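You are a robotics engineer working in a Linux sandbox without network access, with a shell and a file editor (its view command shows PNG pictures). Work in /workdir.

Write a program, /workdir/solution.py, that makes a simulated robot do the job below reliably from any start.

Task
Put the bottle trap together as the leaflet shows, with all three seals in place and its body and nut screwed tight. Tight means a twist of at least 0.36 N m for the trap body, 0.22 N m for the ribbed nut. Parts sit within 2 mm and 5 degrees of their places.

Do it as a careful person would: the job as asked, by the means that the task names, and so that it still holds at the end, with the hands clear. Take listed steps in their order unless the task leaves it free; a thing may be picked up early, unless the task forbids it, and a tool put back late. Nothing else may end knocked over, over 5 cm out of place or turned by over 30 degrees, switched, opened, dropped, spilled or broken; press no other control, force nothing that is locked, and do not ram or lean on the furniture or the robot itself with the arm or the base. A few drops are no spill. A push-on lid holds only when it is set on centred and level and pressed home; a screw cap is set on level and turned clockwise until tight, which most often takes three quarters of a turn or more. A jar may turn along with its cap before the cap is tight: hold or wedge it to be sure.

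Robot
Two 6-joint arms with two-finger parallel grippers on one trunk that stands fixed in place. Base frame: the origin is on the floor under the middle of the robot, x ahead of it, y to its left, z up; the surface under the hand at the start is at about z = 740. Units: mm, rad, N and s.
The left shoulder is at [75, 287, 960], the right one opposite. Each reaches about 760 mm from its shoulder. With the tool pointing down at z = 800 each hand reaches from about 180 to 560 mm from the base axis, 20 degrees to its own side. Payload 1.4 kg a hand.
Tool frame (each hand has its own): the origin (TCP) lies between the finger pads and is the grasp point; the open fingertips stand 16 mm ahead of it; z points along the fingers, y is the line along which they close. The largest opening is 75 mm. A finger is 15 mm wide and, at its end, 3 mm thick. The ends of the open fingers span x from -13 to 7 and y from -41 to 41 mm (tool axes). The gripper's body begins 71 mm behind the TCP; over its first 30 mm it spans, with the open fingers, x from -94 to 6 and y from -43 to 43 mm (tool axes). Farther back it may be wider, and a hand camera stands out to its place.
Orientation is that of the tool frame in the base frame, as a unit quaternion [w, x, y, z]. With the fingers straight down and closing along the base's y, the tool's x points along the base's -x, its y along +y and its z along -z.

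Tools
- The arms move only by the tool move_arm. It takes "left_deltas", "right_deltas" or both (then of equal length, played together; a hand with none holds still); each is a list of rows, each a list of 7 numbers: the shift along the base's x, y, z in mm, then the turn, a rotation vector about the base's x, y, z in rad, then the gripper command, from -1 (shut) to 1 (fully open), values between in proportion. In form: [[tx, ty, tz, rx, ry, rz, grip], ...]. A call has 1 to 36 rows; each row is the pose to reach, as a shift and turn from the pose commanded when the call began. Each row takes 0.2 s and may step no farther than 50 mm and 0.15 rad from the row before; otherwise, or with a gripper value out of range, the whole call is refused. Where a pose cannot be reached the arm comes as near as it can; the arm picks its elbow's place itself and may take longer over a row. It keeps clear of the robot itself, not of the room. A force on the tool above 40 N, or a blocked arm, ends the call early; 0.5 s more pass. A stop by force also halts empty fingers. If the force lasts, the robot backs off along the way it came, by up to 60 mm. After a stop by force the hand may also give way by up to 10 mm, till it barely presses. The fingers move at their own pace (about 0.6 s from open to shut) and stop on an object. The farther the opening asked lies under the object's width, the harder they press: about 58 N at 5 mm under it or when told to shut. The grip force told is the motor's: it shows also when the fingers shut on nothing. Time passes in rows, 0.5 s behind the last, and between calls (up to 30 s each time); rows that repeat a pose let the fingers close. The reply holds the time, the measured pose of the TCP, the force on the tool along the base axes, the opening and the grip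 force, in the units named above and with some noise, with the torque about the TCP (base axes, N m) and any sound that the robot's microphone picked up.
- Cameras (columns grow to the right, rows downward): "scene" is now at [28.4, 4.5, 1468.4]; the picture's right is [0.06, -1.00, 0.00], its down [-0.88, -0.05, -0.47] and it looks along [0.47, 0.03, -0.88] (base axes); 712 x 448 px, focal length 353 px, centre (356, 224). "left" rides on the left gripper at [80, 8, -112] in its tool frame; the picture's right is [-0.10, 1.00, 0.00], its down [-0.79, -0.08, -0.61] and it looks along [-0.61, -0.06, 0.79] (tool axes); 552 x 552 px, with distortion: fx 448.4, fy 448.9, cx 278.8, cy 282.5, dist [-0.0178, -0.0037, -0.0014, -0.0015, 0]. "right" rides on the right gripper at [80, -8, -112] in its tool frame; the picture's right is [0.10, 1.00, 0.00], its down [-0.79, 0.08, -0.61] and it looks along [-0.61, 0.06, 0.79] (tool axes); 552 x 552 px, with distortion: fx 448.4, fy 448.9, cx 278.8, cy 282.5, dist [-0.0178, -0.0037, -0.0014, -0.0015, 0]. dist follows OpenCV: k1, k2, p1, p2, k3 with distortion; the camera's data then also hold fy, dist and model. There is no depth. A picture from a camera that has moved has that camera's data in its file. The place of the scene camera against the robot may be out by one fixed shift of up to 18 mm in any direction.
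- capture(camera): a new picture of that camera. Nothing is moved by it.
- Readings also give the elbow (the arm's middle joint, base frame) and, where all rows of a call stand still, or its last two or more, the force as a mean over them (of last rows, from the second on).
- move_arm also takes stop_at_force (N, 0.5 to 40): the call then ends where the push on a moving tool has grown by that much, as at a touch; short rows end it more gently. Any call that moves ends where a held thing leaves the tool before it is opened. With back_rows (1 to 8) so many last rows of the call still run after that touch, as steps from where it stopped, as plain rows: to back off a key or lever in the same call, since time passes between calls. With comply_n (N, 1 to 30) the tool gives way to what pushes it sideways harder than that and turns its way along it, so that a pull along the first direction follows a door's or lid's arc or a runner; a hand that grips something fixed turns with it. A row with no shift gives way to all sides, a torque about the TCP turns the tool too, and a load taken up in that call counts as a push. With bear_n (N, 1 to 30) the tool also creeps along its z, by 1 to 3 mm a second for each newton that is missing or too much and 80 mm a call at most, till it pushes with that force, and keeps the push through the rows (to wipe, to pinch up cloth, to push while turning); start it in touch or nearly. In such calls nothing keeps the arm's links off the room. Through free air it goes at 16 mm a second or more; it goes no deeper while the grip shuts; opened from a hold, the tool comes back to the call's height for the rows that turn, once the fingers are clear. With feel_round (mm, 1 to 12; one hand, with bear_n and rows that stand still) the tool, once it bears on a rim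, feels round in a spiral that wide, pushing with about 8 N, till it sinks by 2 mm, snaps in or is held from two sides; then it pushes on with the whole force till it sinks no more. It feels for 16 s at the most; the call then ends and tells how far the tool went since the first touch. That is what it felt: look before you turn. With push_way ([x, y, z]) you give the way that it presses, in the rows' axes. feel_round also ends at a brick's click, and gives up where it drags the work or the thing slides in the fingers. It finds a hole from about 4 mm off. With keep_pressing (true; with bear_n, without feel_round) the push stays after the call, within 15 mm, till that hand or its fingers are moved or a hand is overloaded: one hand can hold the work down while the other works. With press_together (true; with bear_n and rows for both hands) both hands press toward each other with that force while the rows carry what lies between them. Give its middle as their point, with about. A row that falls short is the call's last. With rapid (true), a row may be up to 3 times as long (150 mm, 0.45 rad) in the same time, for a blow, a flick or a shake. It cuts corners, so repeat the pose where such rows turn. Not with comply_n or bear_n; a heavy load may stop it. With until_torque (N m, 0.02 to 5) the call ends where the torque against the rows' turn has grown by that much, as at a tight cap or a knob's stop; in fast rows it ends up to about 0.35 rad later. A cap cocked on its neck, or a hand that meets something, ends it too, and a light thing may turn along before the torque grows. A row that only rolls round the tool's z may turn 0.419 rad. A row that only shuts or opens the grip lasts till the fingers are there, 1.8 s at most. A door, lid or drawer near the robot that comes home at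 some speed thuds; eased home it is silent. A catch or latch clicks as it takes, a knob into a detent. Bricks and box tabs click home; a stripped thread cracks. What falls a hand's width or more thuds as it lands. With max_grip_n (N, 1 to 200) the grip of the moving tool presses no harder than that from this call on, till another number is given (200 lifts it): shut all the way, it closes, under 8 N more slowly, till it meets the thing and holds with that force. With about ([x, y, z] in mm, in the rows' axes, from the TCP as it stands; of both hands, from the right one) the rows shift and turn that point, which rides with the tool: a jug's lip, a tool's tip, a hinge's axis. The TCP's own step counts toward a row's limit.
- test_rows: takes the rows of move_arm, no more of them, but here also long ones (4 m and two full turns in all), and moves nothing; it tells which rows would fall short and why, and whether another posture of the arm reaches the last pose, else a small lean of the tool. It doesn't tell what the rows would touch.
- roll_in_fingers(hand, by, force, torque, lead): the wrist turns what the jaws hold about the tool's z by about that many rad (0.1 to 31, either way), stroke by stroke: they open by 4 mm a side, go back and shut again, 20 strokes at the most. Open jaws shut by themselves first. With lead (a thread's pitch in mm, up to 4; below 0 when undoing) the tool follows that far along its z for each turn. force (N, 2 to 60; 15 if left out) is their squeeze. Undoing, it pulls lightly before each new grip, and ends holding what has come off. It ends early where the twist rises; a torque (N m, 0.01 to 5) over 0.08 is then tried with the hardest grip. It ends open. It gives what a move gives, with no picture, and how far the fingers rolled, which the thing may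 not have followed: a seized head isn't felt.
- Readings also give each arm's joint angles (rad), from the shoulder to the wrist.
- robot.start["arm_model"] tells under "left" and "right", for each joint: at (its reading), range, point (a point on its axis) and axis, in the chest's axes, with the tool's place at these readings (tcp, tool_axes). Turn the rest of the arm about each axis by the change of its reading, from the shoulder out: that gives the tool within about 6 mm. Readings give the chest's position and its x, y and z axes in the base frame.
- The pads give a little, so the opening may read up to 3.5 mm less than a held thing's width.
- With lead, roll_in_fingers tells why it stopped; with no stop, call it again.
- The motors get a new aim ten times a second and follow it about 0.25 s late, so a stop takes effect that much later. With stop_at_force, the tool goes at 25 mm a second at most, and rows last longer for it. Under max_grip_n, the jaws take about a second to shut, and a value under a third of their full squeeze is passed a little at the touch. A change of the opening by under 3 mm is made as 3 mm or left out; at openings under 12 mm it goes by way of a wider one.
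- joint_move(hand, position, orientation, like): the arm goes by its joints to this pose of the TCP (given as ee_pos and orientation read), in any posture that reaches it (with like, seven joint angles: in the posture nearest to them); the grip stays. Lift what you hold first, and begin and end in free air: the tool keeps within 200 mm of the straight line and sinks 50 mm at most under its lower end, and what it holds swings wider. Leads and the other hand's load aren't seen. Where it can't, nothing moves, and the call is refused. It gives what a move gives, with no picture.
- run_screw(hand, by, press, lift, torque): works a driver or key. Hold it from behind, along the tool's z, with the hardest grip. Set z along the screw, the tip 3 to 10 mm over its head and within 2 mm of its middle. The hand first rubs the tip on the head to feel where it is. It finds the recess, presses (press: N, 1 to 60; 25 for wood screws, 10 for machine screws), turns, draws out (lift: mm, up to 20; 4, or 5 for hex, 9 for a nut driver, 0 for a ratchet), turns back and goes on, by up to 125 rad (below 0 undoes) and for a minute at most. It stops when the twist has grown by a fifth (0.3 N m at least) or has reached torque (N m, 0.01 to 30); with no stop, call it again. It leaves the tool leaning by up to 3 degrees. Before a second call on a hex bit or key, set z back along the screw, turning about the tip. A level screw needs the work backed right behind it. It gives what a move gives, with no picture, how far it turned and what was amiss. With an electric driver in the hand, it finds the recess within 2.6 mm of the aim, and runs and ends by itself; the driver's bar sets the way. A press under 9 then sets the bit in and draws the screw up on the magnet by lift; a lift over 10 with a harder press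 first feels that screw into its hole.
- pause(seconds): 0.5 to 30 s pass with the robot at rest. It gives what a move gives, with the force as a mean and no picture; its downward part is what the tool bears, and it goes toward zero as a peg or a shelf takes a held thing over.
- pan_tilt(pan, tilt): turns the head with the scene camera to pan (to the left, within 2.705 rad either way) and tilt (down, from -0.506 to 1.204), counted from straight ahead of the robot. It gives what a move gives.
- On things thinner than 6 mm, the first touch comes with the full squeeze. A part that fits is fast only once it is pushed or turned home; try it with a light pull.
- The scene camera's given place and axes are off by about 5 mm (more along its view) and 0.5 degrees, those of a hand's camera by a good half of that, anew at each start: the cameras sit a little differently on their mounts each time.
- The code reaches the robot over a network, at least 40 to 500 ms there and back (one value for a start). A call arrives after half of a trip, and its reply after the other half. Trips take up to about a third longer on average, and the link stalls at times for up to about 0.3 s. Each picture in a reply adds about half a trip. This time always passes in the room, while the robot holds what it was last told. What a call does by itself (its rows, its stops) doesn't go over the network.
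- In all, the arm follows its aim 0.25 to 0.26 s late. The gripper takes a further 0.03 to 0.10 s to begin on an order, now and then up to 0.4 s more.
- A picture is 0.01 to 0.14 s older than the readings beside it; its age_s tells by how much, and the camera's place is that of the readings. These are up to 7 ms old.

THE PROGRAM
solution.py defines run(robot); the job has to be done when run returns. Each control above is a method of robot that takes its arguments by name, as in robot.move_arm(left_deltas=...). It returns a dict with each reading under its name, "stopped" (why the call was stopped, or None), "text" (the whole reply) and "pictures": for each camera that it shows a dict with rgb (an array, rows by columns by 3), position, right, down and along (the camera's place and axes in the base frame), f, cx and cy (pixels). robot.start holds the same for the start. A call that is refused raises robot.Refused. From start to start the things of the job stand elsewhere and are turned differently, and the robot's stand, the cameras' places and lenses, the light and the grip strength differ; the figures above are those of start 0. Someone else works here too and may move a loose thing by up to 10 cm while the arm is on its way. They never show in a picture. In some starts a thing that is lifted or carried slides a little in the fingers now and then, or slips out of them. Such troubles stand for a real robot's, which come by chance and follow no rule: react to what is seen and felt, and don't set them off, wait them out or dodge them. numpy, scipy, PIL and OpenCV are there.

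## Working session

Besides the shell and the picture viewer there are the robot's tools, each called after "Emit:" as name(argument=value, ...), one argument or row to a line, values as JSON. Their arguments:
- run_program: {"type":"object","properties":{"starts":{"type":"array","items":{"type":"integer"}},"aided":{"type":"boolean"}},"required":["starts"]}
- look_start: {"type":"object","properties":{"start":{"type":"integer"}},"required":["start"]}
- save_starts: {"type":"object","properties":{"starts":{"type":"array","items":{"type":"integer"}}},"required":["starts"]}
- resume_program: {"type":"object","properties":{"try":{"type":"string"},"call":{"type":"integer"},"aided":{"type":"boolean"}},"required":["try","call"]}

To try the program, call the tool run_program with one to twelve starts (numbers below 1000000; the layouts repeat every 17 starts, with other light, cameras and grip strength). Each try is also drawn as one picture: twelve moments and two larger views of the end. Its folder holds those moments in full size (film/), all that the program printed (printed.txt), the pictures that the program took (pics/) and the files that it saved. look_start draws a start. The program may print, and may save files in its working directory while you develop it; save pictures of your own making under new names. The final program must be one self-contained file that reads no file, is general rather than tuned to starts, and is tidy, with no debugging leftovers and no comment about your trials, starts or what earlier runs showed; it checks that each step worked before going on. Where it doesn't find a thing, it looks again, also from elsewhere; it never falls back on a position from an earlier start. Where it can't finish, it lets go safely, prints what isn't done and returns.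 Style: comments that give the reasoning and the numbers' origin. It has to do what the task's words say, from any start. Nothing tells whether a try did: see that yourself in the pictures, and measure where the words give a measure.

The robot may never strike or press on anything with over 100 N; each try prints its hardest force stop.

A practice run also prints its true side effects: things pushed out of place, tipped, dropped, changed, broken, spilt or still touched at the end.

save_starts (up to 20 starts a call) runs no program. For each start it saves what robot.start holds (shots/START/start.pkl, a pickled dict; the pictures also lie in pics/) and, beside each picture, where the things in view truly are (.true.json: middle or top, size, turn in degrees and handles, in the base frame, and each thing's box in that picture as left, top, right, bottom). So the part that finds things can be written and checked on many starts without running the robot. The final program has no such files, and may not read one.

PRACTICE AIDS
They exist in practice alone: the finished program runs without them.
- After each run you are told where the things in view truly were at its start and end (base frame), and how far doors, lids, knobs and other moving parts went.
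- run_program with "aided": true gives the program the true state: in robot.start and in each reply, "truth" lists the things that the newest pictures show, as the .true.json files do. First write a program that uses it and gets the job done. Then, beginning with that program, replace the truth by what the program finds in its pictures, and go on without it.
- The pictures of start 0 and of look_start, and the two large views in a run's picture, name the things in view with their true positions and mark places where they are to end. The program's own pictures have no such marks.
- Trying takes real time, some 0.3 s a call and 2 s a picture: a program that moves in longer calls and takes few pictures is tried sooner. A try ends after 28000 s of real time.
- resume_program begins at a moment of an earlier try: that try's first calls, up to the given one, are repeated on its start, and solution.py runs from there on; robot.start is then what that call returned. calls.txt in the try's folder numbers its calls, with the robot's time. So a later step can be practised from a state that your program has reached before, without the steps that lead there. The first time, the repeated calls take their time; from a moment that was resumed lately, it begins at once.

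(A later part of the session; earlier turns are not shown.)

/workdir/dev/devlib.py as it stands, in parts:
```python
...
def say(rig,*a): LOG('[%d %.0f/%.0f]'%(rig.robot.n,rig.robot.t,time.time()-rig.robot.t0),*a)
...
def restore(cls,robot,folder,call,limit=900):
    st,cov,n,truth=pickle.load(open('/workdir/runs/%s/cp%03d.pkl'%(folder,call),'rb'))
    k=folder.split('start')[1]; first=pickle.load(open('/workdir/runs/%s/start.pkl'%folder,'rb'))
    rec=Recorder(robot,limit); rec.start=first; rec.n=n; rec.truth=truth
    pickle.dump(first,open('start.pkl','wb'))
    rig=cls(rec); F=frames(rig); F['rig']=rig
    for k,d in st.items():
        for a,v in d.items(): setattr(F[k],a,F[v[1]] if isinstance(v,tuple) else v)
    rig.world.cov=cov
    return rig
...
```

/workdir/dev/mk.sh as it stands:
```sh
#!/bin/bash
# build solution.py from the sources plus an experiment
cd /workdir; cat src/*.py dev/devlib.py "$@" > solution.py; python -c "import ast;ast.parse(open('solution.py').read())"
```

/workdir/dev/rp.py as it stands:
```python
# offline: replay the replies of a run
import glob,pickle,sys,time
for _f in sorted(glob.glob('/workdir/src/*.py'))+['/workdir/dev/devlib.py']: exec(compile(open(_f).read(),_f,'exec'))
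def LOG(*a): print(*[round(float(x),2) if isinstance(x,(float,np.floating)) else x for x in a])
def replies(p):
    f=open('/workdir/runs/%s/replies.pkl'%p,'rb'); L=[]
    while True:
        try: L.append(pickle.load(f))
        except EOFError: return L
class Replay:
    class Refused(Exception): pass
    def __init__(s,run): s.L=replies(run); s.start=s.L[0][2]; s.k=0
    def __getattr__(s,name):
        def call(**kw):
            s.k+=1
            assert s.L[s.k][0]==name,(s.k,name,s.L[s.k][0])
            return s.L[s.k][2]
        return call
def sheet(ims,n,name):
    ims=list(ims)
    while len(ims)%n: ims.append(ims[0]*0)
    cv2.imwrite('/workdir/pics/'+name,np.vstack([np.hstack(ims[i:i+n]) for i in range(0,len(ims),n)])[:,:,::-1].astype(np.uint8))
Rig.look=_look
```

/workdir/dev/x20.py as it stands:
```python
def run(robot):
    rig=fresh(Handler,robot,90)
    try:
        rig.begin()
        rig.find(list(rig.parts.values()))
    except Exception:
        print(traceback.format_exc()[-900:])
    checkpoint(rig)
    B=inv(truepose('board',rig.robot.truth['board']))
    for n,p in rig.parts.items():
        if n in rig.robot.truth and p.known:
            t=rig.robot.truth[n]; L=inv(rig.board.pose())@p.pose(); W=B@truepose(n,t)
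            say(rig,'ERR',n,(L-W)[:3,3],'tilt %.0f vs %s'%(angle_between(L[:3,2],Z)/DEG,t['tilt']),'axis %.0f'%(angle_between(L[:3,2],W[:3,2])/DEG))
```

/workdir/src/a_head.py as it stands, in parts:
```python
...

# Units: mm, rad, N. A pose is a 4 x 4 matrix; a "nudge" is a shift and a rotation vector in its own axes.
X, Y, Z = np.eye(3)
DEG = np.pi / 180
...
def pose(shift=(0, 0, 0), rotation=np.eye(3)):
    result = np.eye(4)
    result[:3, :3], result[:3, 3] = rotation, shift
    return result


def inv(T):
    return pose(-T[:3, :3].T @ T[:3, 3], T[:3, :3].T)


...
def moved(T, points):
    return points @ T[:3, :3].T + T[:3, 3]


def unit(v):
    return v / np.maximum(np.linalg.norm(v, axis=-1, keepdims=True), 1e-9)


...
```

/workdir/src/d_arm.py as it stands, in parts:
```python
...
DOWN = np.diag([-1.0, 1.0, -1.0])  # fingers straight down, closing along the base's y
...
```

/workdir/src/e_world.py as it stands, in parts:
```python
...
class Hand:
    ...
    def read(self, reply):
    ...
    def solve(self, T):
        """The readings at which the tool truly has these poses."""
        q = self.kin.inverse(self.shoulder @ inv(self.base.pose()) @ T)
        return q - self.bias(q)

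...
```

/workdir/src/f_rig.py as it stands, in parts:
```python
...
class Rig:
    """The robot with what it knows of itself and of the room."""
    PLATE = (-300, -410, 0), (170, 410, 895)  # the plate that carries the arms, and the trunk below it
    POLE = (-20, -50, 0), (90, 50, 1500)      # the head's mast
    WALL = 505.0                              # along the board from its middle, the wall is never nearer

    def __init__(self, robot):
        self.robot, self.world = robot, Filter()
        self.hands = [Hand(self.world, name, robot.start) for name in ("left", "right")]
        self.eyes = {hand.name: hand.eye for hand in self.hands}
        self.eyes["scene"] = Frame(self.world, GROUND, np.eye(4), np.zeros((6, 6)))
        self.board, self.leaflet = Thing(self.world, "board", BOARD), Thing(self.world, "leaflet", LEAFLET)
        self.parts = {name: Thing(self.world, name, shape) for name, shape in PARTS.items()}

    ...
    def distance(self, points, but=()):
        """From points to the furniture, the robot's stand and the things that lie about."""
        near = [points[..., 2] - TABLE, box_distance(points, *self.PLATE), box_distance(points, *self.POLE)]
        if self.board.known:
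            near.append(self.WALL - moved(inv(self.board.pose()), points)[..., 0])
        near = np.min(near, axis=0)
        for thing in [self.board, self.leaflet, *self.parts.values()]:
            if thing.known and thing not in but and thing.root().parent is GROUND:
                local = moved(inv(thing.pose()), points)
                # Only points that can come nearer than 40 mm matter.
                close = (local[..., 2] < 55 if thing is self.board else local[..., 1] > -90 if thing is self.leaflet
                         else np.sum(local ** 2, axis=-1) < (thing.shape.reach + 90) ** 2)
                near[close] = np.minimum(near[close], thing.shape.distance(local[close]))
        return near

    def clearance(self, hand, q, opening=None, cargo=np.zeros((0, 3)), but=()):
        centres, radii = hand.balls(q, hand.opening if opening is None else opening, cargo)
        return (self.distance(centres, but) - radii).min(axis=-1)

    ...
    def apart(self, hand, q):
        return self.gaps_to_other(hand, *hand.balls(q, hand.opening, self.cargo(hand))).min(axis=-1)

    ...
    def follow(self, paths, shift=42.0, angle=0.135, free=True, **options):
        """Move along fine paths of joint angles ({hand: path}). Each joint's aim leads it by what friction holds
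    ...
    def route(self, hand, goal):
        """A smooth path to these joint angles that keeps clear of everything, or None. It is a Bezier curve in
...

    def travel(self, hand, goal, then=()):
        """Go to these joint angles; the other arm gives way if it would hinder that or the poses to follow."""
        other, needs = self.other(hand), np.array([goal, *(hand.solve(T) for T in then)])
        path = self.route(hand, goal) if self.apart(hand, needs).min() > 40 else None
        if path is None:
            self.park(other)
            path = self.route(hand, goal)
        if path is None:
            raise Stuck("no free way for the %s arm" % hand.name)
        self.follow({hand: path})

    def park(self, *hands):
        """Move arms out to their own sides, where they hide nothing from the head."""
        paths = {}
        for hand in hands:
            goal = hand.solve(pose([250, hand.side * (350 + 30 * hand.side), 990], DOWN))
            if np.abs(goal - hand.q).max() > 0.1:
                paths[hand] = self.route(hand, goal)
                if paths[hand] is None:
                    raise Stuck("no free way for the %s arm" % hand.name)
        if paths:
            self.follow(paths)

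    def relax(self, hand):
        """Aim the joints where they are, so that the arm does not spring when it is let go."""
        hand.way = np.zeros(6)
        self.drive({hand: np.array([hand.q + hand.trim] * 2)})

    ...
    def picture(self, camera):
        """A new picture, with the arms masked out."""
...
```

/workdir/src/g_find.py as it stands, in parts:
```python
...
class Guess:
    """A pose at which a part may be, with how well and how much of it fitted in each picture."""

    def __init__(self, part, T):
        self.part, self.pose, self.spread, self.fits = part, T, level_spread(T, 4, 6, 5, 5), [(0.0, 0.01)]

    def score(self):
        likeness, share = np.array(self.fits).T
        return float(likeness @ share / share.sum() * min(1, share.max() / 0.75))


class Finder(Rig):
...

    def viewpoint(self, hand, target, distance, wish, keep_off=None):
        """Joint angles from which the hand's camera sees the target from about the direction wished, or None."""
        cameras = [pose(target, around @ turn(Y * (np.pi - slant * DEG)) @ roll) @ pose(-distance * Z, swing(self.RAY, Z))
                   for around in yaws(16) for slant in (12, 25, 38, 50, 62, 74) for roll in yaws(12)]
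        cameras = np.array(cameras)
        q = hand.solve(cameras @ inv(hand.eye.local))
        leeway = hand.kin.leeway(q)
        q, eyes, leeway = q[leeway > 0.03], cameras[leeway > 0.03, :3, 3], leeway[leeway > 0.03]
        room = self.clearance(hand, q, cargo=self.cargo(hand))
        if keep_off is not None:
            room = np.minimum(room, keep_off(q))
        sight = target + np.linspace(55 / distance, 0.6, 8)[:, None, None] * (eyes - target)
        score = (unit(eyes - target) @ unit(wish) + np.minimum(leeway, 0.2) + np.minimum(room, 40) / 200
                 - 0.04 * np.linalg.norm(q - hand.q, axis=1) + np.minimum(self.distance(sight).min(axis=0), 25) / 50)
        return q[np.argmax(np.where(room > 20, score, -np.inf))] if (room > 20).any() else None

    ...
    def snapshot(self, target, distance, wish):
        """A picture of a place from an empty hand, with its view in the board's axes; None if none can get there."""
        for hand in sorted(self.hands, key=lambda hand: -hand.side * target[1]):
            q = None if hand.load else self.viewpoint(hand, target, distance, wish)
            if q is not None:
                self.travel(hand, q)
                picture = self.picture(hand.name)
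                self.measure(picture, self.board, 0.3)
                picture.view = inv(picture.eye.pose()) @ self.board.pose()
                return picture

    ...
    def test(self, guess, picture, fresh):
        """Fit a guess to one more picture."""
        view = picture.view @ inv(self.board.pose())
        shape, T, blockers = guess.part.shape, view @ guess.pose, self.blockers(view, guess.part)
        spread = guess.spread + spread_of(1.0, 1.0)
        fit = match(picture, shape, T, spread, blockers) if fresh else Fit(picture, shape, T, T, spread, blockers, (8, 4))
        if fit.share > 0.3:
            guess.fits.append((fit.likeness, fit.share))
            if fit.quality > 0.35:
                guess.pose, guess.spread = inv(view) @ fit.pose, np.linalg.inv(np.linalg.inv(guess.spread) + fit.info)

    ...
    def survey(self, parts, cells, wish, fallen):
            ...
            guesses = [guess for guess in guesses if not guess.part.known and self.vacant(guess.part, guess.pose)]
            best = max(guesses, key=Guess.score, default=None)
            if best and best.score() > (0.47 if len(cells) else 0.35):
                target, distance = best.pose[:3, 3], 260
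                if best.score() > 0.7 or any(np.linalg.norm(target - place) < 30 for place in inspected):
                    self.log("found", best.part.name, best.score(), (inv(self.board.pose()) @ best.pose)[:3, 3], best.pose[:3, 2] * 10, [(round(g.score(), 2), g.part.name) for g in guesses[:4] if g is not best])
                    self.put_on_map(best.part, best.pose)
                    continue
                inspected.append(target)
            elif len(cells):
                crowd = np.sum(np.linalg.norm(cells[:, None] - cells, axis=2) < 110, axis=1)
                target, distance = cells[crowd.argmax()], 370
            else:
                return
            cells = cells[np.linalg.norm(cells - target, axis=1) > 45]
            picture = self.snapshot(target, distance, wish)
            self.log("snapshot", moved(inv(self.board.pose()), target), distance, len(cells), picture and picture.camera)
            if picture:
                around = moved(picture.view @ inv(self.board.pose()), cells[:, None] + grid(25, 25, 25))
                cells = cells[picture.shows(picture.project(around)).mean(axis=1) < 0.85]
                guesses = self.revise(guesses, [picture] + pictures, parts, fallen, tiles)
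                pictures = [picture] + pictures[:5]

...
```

```bash
cd /workdir; cat >> dev/rp.py <<'E'
def offline(folder,call,cls=None):
    class R: start={}; Refused=Exception
    cwd=os.getcwd(); os.chdir('/tmp')
    rig=restore(cls or Handler,R,folder,call); os.chdir(cwd); return rig
E
sed -i "s/    rig.world.cov=cov/    rig.world.cov=cov\n    for h in rig.hands: h.tool=None/" dev/devlib.py
cat > dev/t34.py <<'E'
exec(open('/workdir/dev/rp.py').read())
rig=offline('026_start19',14); L,R=rig.hands
print(L.q/DEG,R.q/DEG,L.pose()[:3,3],R.pose()[:3,3])
B=rig.board.pose()
for x,y in ((280,120),(280,-120),(200,100),(150,160),(300,0)):
    t=moved(B,np.array([x,y,15.])); t0=time.process_time(); q=rig.viewpoint(R,t,350,Z-.3*X); t1=time.process_time()
    p=rig.route(R,q); print(x,y,t,q/DEG,p is not None,'%.2f %.2f'%(t1-t0,time.process_time()-t1),rig.clearance(R,q),rig.apart(R,q),rig.clearance(R,R.q),rig.apart(R,R.q))
E
python dev/t34.py
```

```text
[-20.1  -6.1 107.   75.9  92.  -18.9] [ -4.8  -8.  109.9  78.2  90.4  -4.8] [250.7 379.4 991.6] [ 250.2 -320.4  989.5]
280 120 [ 432.1 -161.9  765. ] [21.2 21.2 80.3 76.1 90.8 26.6] False 0.16 0.38 38.97679860289054 421.2408784952864 -17.346564974863725 469.2542203160368
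280 -120 [ 193.7 -134.3  765. ] [ 57.4   7.4  99.8  85.3  95.  -42.8] False 0.16 0.24 33.69037715168247 264.3506372577511 -17.346564974863725 469.2542203160368
200 100 [421.5 -80.1 765. ] [21.5 21.  82.6 71.3 78.8 32.5] False 0.15 0.41 39.00888686956608 394.0838885444645 -17.346564974863725 469.2542203160368
150 160 [486.8 -37.3 765. ] [26.6 32.9 65.1 72.2 82.4 60.3] False 0.16 0.44 74.68233415516636 323.0268641815323 -17.346564974863725 469.2542203160368
300 0 [ 310.6 -168.   765. ] [ 56.1   8.7 102.5  78.3 111.3   7.7] False 0.17 0.28 38.45804608150689 269.10621887593857 -17.346564974863725 469.2542203160368
```

```bash
cd /workdir; python - <<'E'
s=open('src/f_rig.py').read()
s=s.replace('''    WALL = 505.0                              # along the board from its middle, the wall is never nearer
''','''    WALL = 505.0, 380.0                       # how far to the right of the board's middle, and of the robot's, it is free
''')
s=s.replace('''            near.append(self.WALL - moved(inv(self.board.pose()), points)[..., 0])
''','''            near.append(np.maximum(self.WALL[0] - moved(inv(self.board.pose()), points)[..., 0],
                                   self.WALL[1] + points[..., 1]))
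''')
s=s.replace("goal = hand.solve(pose([250, hand.side * (350 + 30 * hand.side), 990], DOWN))","goal = hand.solve(pose([250, 30 + hand.side * 330, 990], DOWN))")
open('src/f_rig.py','w').write(s)
s=open('src/g_find.py').read()
s=s.replace('''                inspected.append(target)
''','''                # From the side, where its length shows, and from another way than before.
                side = unit(np.cross(Z, best.pose[:3, 2] + 0.2 * Y))
                way = Z + 0.7 * side * np.sign(side @ ([370, 0, 0] - target))
                inspected.append(target)
''').replace('''                target, distance = cells[crowd.argmax()], 370
''','''                target, distance, way = cells[crowd.argmax()], 370, wish
''').replace("picture = self.snapshot(target, distance, wish)\n            self.log","picture = self.snapshot(target, distance, way)\n            self.log")
s=s.replace('''            q = None if hand.load else self.viewpoint(hand, target, distance, wish)
            if q is not None:
                self.travel(hand, q)
''','''            if not hand.load and self.travel(hand, self.viewpoints(hand, target, distance, wish)):
''')
s=s.replace('''    def viewpoint(self, hand, target, distance, wish, keep_off=None):
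        """Joint angles from which the hand's camera sees the target from about the direction wished, or None."""''','''    def viewpoints(self, hand, target, distance, wish, keep_off=None):
        """A few sets of joint angles from which the hand's camera sees the target, from about the direction wished."""''')
s=s.replace('''        return q[np.argmax(np.where(room > 20, score, -np.inf))] if (room > 20).any() else None''','''        return q[room > 20][np.argsort(-score[room > 20])[[k for k in (0, 4, 15) if k < np.sum(room > 20)]]]''')
s=s.replace('''            guess.fits.append((fit.likeness, fit.share))
''','''            guess.fits.append((fit.likeness, fit.share, fit.share * (300 / np.linalg.norm(T[:3, 3])) ** 2))
''').replace("[(0.0, 0.01)]","[(0.0, 0.0, 0.01)]").replace('''        likeness, share = np.array(self.fits).T
        return float(likeness @ share / share.sum() * min(1, share.max() / 0.75))''','''        likeness, share, weight = np.array(self.fits).T
        return float(np.average(likeness, weights=weight) * min(1, share.max() / 0.75))''').replace("with how well and how much of it fitted in each picture.","with how well and how much of it fitted in each picture; near ones count more.")
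open('src/g_find.py','w').write(s)
s=open('src/f_rig.py').read()
i=s.index('    def travel'); j=s.index('    def park')
s=s[:i]+'''    def travel(self, hand, goals, then=()):
        """Go to the first of these joint angles to which there is a way, and tell whether there was one. The other
        arm gives way if it would hinder that or the poses to follow."""
        other = self.other(hand)
        for goal in goals:
            needs = np.array([goal, *(hand.solve(T) for T in then)])
            path = self.route(hand, goal) if self.apart(hand, needs).min() > 40 else None
            if path is None and self.park(other):
                path = self.route(hand, goal)
            if path is not None:
                self.follow({hand: path})
                return True
        return False

'''+s[j:]
i=s.index('    def park'); j=s.index('    def relax')
s=s[:i]+'''    def park(self, *hands):
        """Move arms out to their own sides, where they hide nothing from the head. Tells whether any moved."""
        goals = {hand: hand.solve(pose([250, 30 + hand.side * 330, 990], DOWN)) for hand in hands}
        paths = {hand: self.route(hand, goal) for hand, goal in goals.items() if np.abs(goal - hand.q).max() > 0.1}
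        paths = {hand: path for hand, path in paths.items() if path is not None}
        if paths:
            self.follow(paths)
        return bool(paths)

'''+s[j:]
open('src/f_rig.py','w').write(s)
s=open('src/a_head.py').read()
s=s.replace("# Units: mm","cv2.setNumThreads(1)  # the pictures are too small to gain from threads\n\n# Units: mm")
open('src/a_head.py','w').write(s)
E
cat >> dev/x20.py <<'E'
    import resource; say(rig,'MEM',resource.getrusage(0).ru_maxrss/1e3,'CPU',time.process_time())
E
dev/mk.sh dev/x20.py
```

```text
(no output)
```

Emit:
run_program(
  starts=[17,19,20,23,24,25,31,32,33],
  aided=true,
)

```text
start 17: the program ran to its end; ended at 67 s after 27 calls; force stops 0; side effects: none; picture: runs/027_start17/film.png
truly, at the start (base frame, mm): trap cup middle [447.0, -210.0, 777.0], turned -107.0 degrees; cup seal middle [374.0, 176.0, 761.0], turned -85.0 degrees; dip tube middle [522.0, 172.0, 798.0], turned 132.0 degrees; cone washer middle [394.0, -44.0, 763.0], turned -85.0 degrees; inlet pipe middle [275.0, -123.0, 760.0], turned -79.0 degrees; flat washer middle [403.0, -133.0, 761.0], turned -85.0 degrees; trap body middle [364.0, 268.0, 776.0], turned 84.0 degrees; ribbed nut middle [590.0, -41.0, 757.0], turned -166.0 degrees; trap parts board middle [434.0, 66.0, 752.0], turned -85.0 degrees
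truly, at the end (base frame, mm): trap cup middle [447.0, -210.0, 777.0], turned -107.0 degrees; cup seal middle [374.0, 176.0, 761.0], turned -85.0 degrees; dip tube middle [522.0, 172.0, 798.0], turned 132.0 degrees; cone washer middle [394.0, -44.0, 763.0], turned -85.0 degrees; inlet pipe middle [275.0, -123.0, 760.0], turned -79.0 degrees; flat washer middle [403.0, -133.0, 761.0], turned -85.0 degrees; trap body middle [364.0, 268.0, 776.0], turned 84.0 degrees; ribbed nut middle [590.0, -41.0, 757.0], turned -166.0 degrees; trap parts board middle [434.0, 66.0, 752.0], turned -85.0 degrees; trap leaflet middle [762.0, 113.0, 873.0], turned -93.0 degrees

start 19: the program ran to its end; ended at 45 s after 17 calls; force stops 0; side effects: none; picture: runs/027_start19/film.png
truly, at the start (base frame, mm): trap cup middle [295.0, 143.0, 777.0], turned -113.0 degrees; cup seal middle [317.0, 254.0, 761.0], turned -96.0 degrees; dip tube middle [405.0, 174.0, 798.0], turned 169.0 degrees; cone washer middle [294.0, 35.0, 763.0], turned -96.0 degrees; inlet pipe middle [392.0, -137.0, 791.0], turned 28.0 degrees; flat washer middle [285.0, -54.0, 761.0], turned -96.0 degrees; trap body middle [491.0, 130.0, 773.0], turned -67.0 degrees; ribbed nut middle [370.0, 330.0, 759.0], turned -31.0 degrees; trap parts board middle [355.0, 135.0, 752.0], turned -96.0 degrees
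truly, at the end (base frame, mm): trap cup middle [295.0, 143.0, 777.0], turned -113.0 degrees; cup seal middle [317.0, 254.0, 761.0], turned -96.0 degrees; dip tube middle [405.0, 174.0, 798.0], turned 169.0 degrees; cone washer middle [294.0, 35.0, 763.0], turned -96.0 degrees; inlet pipe middle [392.0, -137.0, 791.0], turned 28.0 degrees; flat washer middle [285.0, -54.0, 761.0], turned -96.0 degrees; trap body middle [491.0, 130.0, 773.0], turned -67.0 degrees; ribbed nut middle [370.0, 330.0, 759.0], turned -31.0 degrees; trap parts board middle [355.0, 135.0, 752.0], turned -96.0 degrees; trap leaflet middle [683.0, 98.0, 873.0], turned -83.0 degrees

start 20: the program ran to its end; ended at 75 s after 31 calls; force stops 0; side effects: none; picture: runs/027_start20/film.png
truly, at the start (base frame, mm): trap cup middle [441.0, 15.0, 777.0], turned 102.0 degrees; cup seal middle [346.0, 175.0, 761.0], turned -90.0 degrees; dip tube middle [580.0, 266.0, 757.0], turned -88.0 degrees; cone washer middle [346.0, -45.0, 763.0], turned -90.0 degrees; inlet pipe middle [204.0, -35.0, 755.0], turned 90.0 degrees; flat washer middle [346.0, -135.0, 761.0], turned -90.0 degrees; trap body middle [544.0, 108.0, 773.0], turned -18.0 degrees; ribbed nut middle [529.0, 15.0, 759.0], turned 58.0 degrees; trap parts board middle [396.0, 60.0, 752.0], turned -90.0 degrees
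truly, at the end (base frame, mm): trap cup middle [441.0, 15.0, 777.0], turned 102.0 degrees; cup seal middle [346.0, 175.0, 761.0], turned -90.0 degrees; dip tube middle [580.0, 266.0, 757.0], turned -88.0 degrees; cone washer middle [346.0, -45.0, 763.0], turned -90.0 degrees; inlet pipe middle [204.0, -35.0, 755.0], turned 90.0 degrees; flat washer middle [346.0, -135.0, 761.0], turned -90.0 degrees; trap body middle [544.0, 108.0, 773.0], turned -18.0 degrees; ribbed nut middle [529.0, 15.0, 759.0], turned 58.0 degrees; trap parts board middle [396.0, 60.0, 752.0], turned -90.0 degrees

start 23: the program ran to its end; ended at 75 s after 28 calls; force stops 0; side effects: none; picture: runs/027_start23/film.png
truly, at the start (base frame, mm): trap cup middle [468.0, 1.0, 777.0], turned 92.0 degrees; cup seal middle [404.0, 85.0, 761.0], turned -93.0 degrees; cone washer middle [394.0, -135.0, 763.0], turned -93.0 degrees; inlet pipe middle [323.0, -19.0, 791.0], turned -172.0 degrees; flat washer middle [390.0, -224.0, 761.0], turned -93.0 degrees; trap body middle [538.0, 268.0, 770.0], turned 147.0 degrees; ribbed nut middle [592.0, 1.0, 758.0], turned -165.0 degrees; trap parts board middle [449.0, -32.0, 752.0], turned -93.0 degrees
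truly, at the end (base frame, mm): trap cup middle [468.0, 1.0, 777.0], turned 92.0 degrees; cup seal middle [404.0, 85.0, 761.0], turned -93.0 degrees; dip tube middle [518.0, -247.0, 798.0], turned -139.0 degrees; cone washer middle [394.0, -135.0, 763.0], turned -93.0 degrees; inlet pipe middle [323.0, -19.0, 791.0], turned -172.0 degrees; flat washer middle [390.0, -224.0, 761.0], turned -93.0 degrees; trap body middle [538.0, 268.0, 770.0], turned 147.0 degrees; ribbed nut middle [592.0, 1.0, 758.0], turned -165.0 degrees; trap parts board middle [449.0, -32.0, 752.0], turned -93.0 degrees; trap leaflet middle [748.0, 2.0, 873.0], turned -94.0 degrees

start 24: the program ran to its end; ended at 88 s after 40 calls; force stops 0; side effects: none; picture: runs/027_start24/film.png
truly, at the start (base frame, mm): trap cup middle [548.0, 113.0, 774.0], turned -171.0 degrees; cup seal middle [349.0, 75.0, 761.0], turned -92.0 degrees; dip tube middle [208.0, -95.0, 755.0], turned -81.0 degrees; cone washer middle [342.0, -145.0, 763.0], turned -92.0 degrees; inlet pipe middle [444.0, 9.0, 791.0], turned 50.0 degrees; flat washer middle [339.0, -235.0, 761.0], turned -92.0 degrees; trap body middle [471.0, 225.0, 775.0], turned 20.0 degrees; ribbed nut middle [535.0, -88.0, 758.0], turned -38.0 degrees; trap parts board middle [395.0, -42.0, 752.0], turned -92.0 degrees
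truly, at the end (base frame, mm): trap cup middle [548.0, 113.0, 774.0], turned -171.0 degrees; cup seal middle [349.0, 75.0, 761.0], turned -92.0 degrees; dip tube middle [208.0, -95.0, 755.0], turned -81.0 degrees; cone washer middle [342.0, -145.0, 763.0], turned -92.0 degrees; inlet pipe middle [444.0, 9.0, 791.0], turned 50.0 degrees; flat washer middle [339.0, -235.0, 761.0], turned -92.0 degrees; trap body middle [471.0, 225.0, 775.0], turned 20.0 degrees; trap parts board middle [395.0, -42.0, 752.0], turned -92.0 degrees

start 25: the program ran to its end; ended at 29 s after 11 calls; force stops 0; side effects: none; picture: runs/027_start25/film.png
truly, at the start (base frame, mm): trap cup middle [406.0, 152.0, 777.0], turned -68.0 degrees; cup seal middle [284.0, 5.0, 761.0], turned -90.0 degrees; dip tube middle [212.0, -100.0, 798.0], turned 176.0 degrees; cone washer middle [284.0, -215.0, 763.0], turned -90.0 degrees; inlet pipe middle [206.0, -242.0, 791.0], turned -5.0 degrees; flat washer middle [284.0, -305.0, 761.0], turned -90.0 degrees; trap body middle [471.0, -53.0, 775.0], turned -118.0 degrees; ribbed nut middle [418.0, -184.0, 759.0], turned 122.0 degrees; trap parts board middle [334.0, -110.0, 752.0], turned -90.0 degrees; trap leaflet middle [649.0, -115.0, 873.0], turned -91.0 degrees
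truly, at the end (base frame, mm): trap cup middle [406.0, 152.0, 777.0], turned -68.0 degrees; cup seal middle [284.0, 5.0, 761.0], turned -90.0 degrees; dip tube middle [212.0, -100.0, 798.0], turned 176.0 degrees; cone washer middle [284.0, -215.0, 763.0], turned -90.0 degrees; inlet pipe middle [206.0, -242.0, 791.0], turned -5.0 degrees; flat washer middle [284.0, -305.0, 761.0], turned -90.0 degrees; trap body middle [471.0, -53.0, 775.0], turned -118.0 degrees; ribbed nut middle [418.0, -184.0, 759.0], turned 122.0 degrees; trap parts board middle [334.0, -110.0, 752.0], turned -90.0 degrees

start 31: the program ran to its end; ended at 57 s after 17 calls; force stops 0; side effects: none; picture: runs/027_start31/film.png
truly, at the start (base frame, mm): trap cup middle [301.0, -126.0, 774.0], turned 145.0 degrees; cup seal middle [386.0, 103.0, 761.0], turned -87.0 degrees; dip tube middle [363.0, -33.0, 798.0], turned -173.0 degrees; cone washer middle [398.0, -117.0, 763.0], turned -87.0 degrees; inlet pipe middle [473.0, -186.0, 791.0], turned 53.0 degrees; flat washer middle [403.0, -207.0, 761.0], turned -87.0 degrees; trap body middle [466.0, 90.0, 776.0], turned 87.0 degrees; ribbed nut middle [578.0, -43.0, 759.0], turned 107.0 degrees; trap parts board middle [442.0, -10.0, 752.0], turned -87.0 degrees
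truly, at the end (base frame, mm): trap cup middle [301.0, -126.0, 774.0], turned 145.0 degrees; cup seal middle [386.0, 103.0, 761.0], turned -87.0 degrees; dip tube middle [363.0, -33.0, 798.0], turned -173.0 degrees; cone washer middle [398.0, -117.0, 763.0], turned -87.0 degrees; inlet pipe middle [473.0, -186.0, 791.0], turned 53.0 degrees; flat washer middle [403.0, -207.0, 761.0], turned -87.0 degrees; trap body middle [466.0, 90.0, 776.0], turned 87.0 degrees; ribbed nut middle [578.0, -43.0, 759.0], turned 107.0 degrees; trap parts board middle [442.0, -10.0, 752.0], turned -87.0 degrees

start 32: the program ran to its end; ended at 42 s after 15 calls; force stops 0; side effects: none; picture: runs/027_start32/film.png
truly, at the start (base frame, mm): trap cup middle [470.0, 127.0, 773.0], turned 26.0 degrees; cup seal middle [270.0, 102.0, 761.0], turned -83.0 degrees; dip tube middle [219.0, -170.0, 798.0], turned 56.0 degrees; cone washer middle [297.0, -116.0, 763.0], turned -83.0 degrees; inlet pipe middle [231.0, -11.0, 791.0], turned 176.0 degrees; flat washer middle [307.0, -206.0, 761.0], turned -83.0 degrees; trap body middle [358.0, 136.0, 776.0], turned 11.0 degrees; ribbed nut middle [394.0, -17.0, 759.0], turned 131.0 degrees; trap parts board middle [334.0, -6.0, 752.0], turned -83.0 degrees; trap leaflet middle [672.0, -4.0, 873.0], turned -104.0 degrees
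truly, at the end (base frame, mm): trap cup middle [470.0, 127.0, 773.0], turned 26.0 degrees; cup seal middle [270.0, 102.0, 761.0], turned -83.0 degrees; dip tube middle [219.0, -170.0, 798.0], turned 56.0 degrees; cone washer middle [297.0, -116.0, 763.0], turned -83.0 degrees; inlet pipe middle [231.0, -11.0, 791.0], turned 176.0 degrees; flat washer middle [307.0, -206.0, 761.0], turned -83.0 degrees; trap body middle [358.0, 136.0, 776.0], turned 11.0 degrees; ribbed nut middle [394.0, -17.0, 759.0], turned 131.0 degrees; trap parts board middle [334.0, -6.0, 752.0], turned -83.0 degrees

start 33: the program ran to its end; ended at 63 s after 24 calls; force stops 0; side effects: none; picture: runs/027_start33/film.png
truly, at the start (base frame, mm): trap cup middle [474.0, 20.0, 777.0], turned 104.0 degrees; cup seal middle [295.0, 118.0, 761.0], turned -91.0 degrees; dip tube middle [360.0, -88.0, 798.0], turned -110.0 degrees; cone washer middle [293.0, -102.0, 763.0], turned -91.0 degrees; inlet pipe middle [235.0, -34.0, 791.0], turned -116.0 degrees; flat washer middle [292.0, -192.0, 761.0], turned -91.0 degrees; trap body middle [390.0, 253.0, 776.0], turned -122.0 degrees; ribbed nut middle [201.0, -241.0, 758.0], turned 129.0 degrees; trap parts board middle [344.0, 2.0, 752.0], turned -91.0 degrees; trap leaflet middle [653.0, 122.0, 873.0], turned -85.0 degrees
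truly, at the end (base frame, mm): trap cup middle [474.0, 20.0, 777.0], turned 104.0 degrees; cup seal middle [295.0, 118.0, 761.0], turned -91.0 degrees; dip tube middle [371.0, -135.0, 768.0], turned -177.0 degrees; cone washer middle [293.0, -102.0, 763.0], turned -91.0 degrees; inlet pipe middle [235.0, -34.0, 791.0], turned -116.0 degrees; flat washer middle [292.0, -192.0, 761.0], turned -91.0 degrees; trap body middle [390.0, 253.0, 776.0], turned -122.0 degrees; ribbed nut middle [201.0, -241.0, 758.0], turned 129.0 degrees; trap parts board middle [344.0, 2.0, 752.0], turned -91.0 degrees; trap leaflet middle [653.0, 122.0, 873.0], turned -85.0 degrees
```

```bash
cd /workdir; for k in 17 19 20 23 24 25 31 32; do echo "## $k"; grep -h "found\|MEM" runs/027_start$k/log.txt | sed 's/ \[ *-\?[0-9.]* *-\?[0-9.]* *-\?[0-9.]* *\] \[[^]]*\]//' | cut -c1-100 | awk '{printf "%s %s %s | ", $4,$5,$7}'; echo; grep ERR runs/027_start$k/log.txt | awk '{$1=$2=$3="";print}' | grep -v "seal\|cone\|washer" | tr '\n' ';'; echo; done; cut -c1-150 runs/027_start33/log.txt
```

```text
## 17
seal 0.82 'body'), | body 0.59 'body'), | cone 0.86 'pipe'), | pipe 0.68 'tube'), | cup 0.66 'washer'), | washer 0.95 'nut'), | nut 0.72 'tube'), | tube 0.61  | 260.39 CPU  | 
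   cup [ 0.5 -2.3 -0. ] tilt 0 vs 0 axis 0;   body [-1.7 0. 3.9] tilt 92 vs 93 axis 1;   tube [-0.4 -0.1 0.5] tilt 0 vs 0 axis 0;   nut [ 1.1 -0. -0.8] tilt 17 vs 17 axis 25;   pipe [-1.8 -1.9 0.2] tilt 84 vs 84 axis 7;
## 19
seal 0.8 'nut'), | nut 0.71 'cup'), | washer 0.91 'cone'), | cone 0.87 'cup'), | cup 0.65 'tube'), | tube 0.65 'body'), | body 0.56 'pipe')] | pipe 0.74 'pipe')] | 256.02 CPU  | 
   cup [-0.5 -1.7 -4.2] tilt 1 vs 0 axis 1;   body [0.7 0. 3.4] tilt 90 vs 90 axis 0;   tube [0.1 0.7 0.5] tilt 0 vs 0 axis 0;   nut [-0.8 1. 0.1] tilt 0 vs 0 axis 0;   pipe [0.7 1.5 0.4] tilt 0 vs 0 axis 0;
## 20
seal 0.85 'pipe'), | cone 0.89 'nut'), | cup 0.64 'nut'), | nut 0.64 'body'), | body 0.55 'tube'), | washer 0.92 'tube'), | tube 0.61 'tube'), | pipe 0.67 'pipe'), | 258.54 CPU  | 
   cup [-0.1 2.1 0. ] tilt 0 vs 0 axis 0;   body [0.9 2.2 2.8] tilt 90 vs 90 axis 0;   tube [ 1. -1.2 1.8] tilt 88 vs 88 axis 176;   nut [-0.4 0.7 0.1] tilt 0 vs 0 axis 0;   pipe [ 0.4 15.2 5.4] tilt 87 vs 90 axis 3;
## 23
cone 0.88 'cup'), | nut 0.68 'cup'), | cup 0.64 'seal'), | washer 0.91 'tube'), | seal 0.89 'pipe'), | pipe 0.76 'tube'), | tube 0.49 'body'), | body 0.38 'body')] | 259.58 CPU  | 
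   cup [-0.9 1.6 0. ] tilt 0 vs 0 axis 0;   body [ 3.8 -3. 6.1] tilt 85 vs 107 axis 168;   tube [ 0.8 -1.2 0.5] tilt 0 vs 0 axis 0;   nut [ 2.1 0.1 -1.8] tilt 19 vs 19 axis 31;   pipe [-0.3 0.6 0.4] tilt 0 vs 0 axis 0;
## 24
seal 0.75 'nut')] | pipe 0.7 'cup'), | cup 0.67 'nut'), | nut 0.71 'washer'), | cone 0.92 'washer'), | washer 0.9 'washer'), | body 0.67 'body'), | tube 0.57 'tube')] | 259.18 CPU  | 
   cup [-3.6 0.3 -6.3] tilt 22 vs 21 axis 32;   body [ 0.7 1.7 -0.8] tilt 90 vs 90 axis 1;   tube [-0.8 0.2 0.2] tilt 90 vs 90 axis 1;   nut [ 1.3 1.2 -3. ] tilt 20 vs 19 axis 34;   pipe [0.5 0.8 0.4] tilt 0 vs 0 axis 0;
## 25
seal 0.84 'cup'), | cup 0.73 'nut'), | body 0.61 'body'), | cone 0.88 'nut'), | nut 0.81 'tube'), | tube 0.8 'pipe'), | pipe 0.77 'pipe')] | washer 0.94  | 203.04 CPU  | 
   cup [ 1.5 5. -0. ] tilt 0 vs 0 axis 0;   body [ 0.1 -1.3 2.8] tilt 79 vs 81 axis 2;   tube [ 0.5 -0. 0.5] tilt 0 vs 0 axis 0;   nut [-0. 0.7 0.1] tilt 0 vs 0 axis 0;   pipe [1.1 0.6 0.4] tilt 0 vs 0 axis 0;
## 31
cone 0.9 'nut'), | nut 0.77 'tube'), | washer 0.95 'pipe'), | pipe 0.7 'body'), | seal 0.86 'body'), | body 0.67 'tube'), | tube 0.56 'cup'), | cup 0.58 'cup')] | 242.38 CPU  | 
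   cup [ 0.3 -2.9 -2.9] tilt 22 vs 22 axis 39;   body [ 0.2 -0.2 1.8] tilt 93 vs 93 axis 0;   tube [ 0.3 -1.5 0.4] tilt 0 vs 0 axis 0;   nut [-0.2 1.8 -4.5] tilt 2 vs 0 axis 2;   pipe [ 2.4 -0.9 0.4] tilt 0 vs 0 axis 0;
## 32
nut 0.7 'body'), | body 0.65 'cup'), | cup 0.64 'seal'), | washer 0.93 'cone'), | cone 0.89 'tube'), | tube 0.76 'seal'), | seal 0.88 'pipe'), | pipe 0.74 'pipe')] | 258.58 CPU  | 
   cup [-3.9 2.3 -5.8] tilt 17 vs 17 axis 20;   body [ 2.6 -1.9 1.4] tilt 92 vs 93 axis 1;   tube [ 0.4 -0.1 0.5] tilt 0 vs 0 axis 0;   nut [0.6 2. 0.1] tilt 0 vs 0 axis 0;   pipe [1.1 1.6 0.4] tilt 0 vs 0 axis 0;
[5 7/8] snapshot [-286.  -81.   15.] 370 183 left
[7 16/27] snapshot [-15.1 133.6  24.1] 260 119 left
[7 16/44] found cup 0.69 [-15.2 134.9  35.3] [-0.   0.2 10. ] [(0.59, 'seal'), (0.58, 'seal'), (0.58, 'body')]
[9 24/51] snapshot [-109.1  -44.5   -0.8] 260 104 left
[9 24/63] found seal 0.94 [-115.   -49.7   10.8] [ 0.  0. 10.] [(0.58, 'body'), (0.48, 'nut'), (0.39, 'nut')]
[11 32/71] snapshot [-264.8   48.    29.7] 260 91 left
[11 32/77] found body 0.53 [-259.4   49.8   24.5] [-8.4  5.4 -0.4] [(0.37, 'body'), (0.33, 'tube'), (0.33, 'nut')]
[14 43/85] snapshot [ 70.9 -39.1  15. ] 370 76 right
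[14 43/90] found cone 0.82 [105.1 -49.1  12.5] [ 0.3 -0.2 10. ] [(0.69, 'pipe'), (0.67, 'tube'), (0.56, 'nut')]
[16 48/94] snapshot [  36.7 -107.6   40.4] 260 44 right
[16 48/97] found pipe 0.77 [  38.  -109.9   40.7] [ 0.  0. 10.] [(0.68, 'washer'), (0.67, 'tube'), (0.53, 'pipe')]
[18 53/103] snapshot [198.3 -51.1   3.2] 260 39 right
[18 53/104] found washer 0.9 [195.4 -50.5  10.6] [-0. -0. 10.] [(0.68, 'nut'), (0.67, 'tube'), (0.34, 'nut')]
[20 57/109] snapshot [ 245.4 -139.8    7.5] 260 30 right
[20 57/110] found nut 0.7 [ 245.4 -140.4    8.2] [-3.5 -0.   9.4] [(0.67, 'tube'), (0.38, 'nut'), (0.38, 'nut')]
[22 60/112] snapshot [87.9 18.9 49.9] 260 27 right
[24 63/116] snapshot [138.2  28.4  19.6] 260 26 right
[24 63/117] found tube 0.57 [138.1  28.6  19.5] [  0.3 -10.    0.4] [(0.34, 'tube'), (0.33, 'tube'), (0.31, 'tube')]
[24 63/117] CHECKPOINT
[24 63/117] ERR cup [5.  5.2 9. ] tilt 0 vs 0 axis 0
[24 63/117] ERR seal [ 0.2  1.3 -2. ] tilt 0 vs 0 axis 0
[24 63/117] ERR body [ 3.9  1.2 -1.5] tilt 92 vs 93 axis 1
[24 63/117] ERR tube [ 1.6 -0.8  1.5] tilt 88 vs 88 axis 176
[24 63/117] ERR cone [ 0.2  0.  -0.2] tilt 0 vs 0 axis 0
[24 63/117] ERR nut [-0.1 -1.6  0.2] tilt 21 vs 20 axis 38
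[24 63/117] ERR pipe [ 0.1 -1.6  0.4] tilt 0 vs 0 axis 0
[24 63/117] ERR washer [ 0.5 -1.9 -2. ] tilt 0 vs 0 axis 0
[24 63/117] MEM 257.32 CPU 29.01
```

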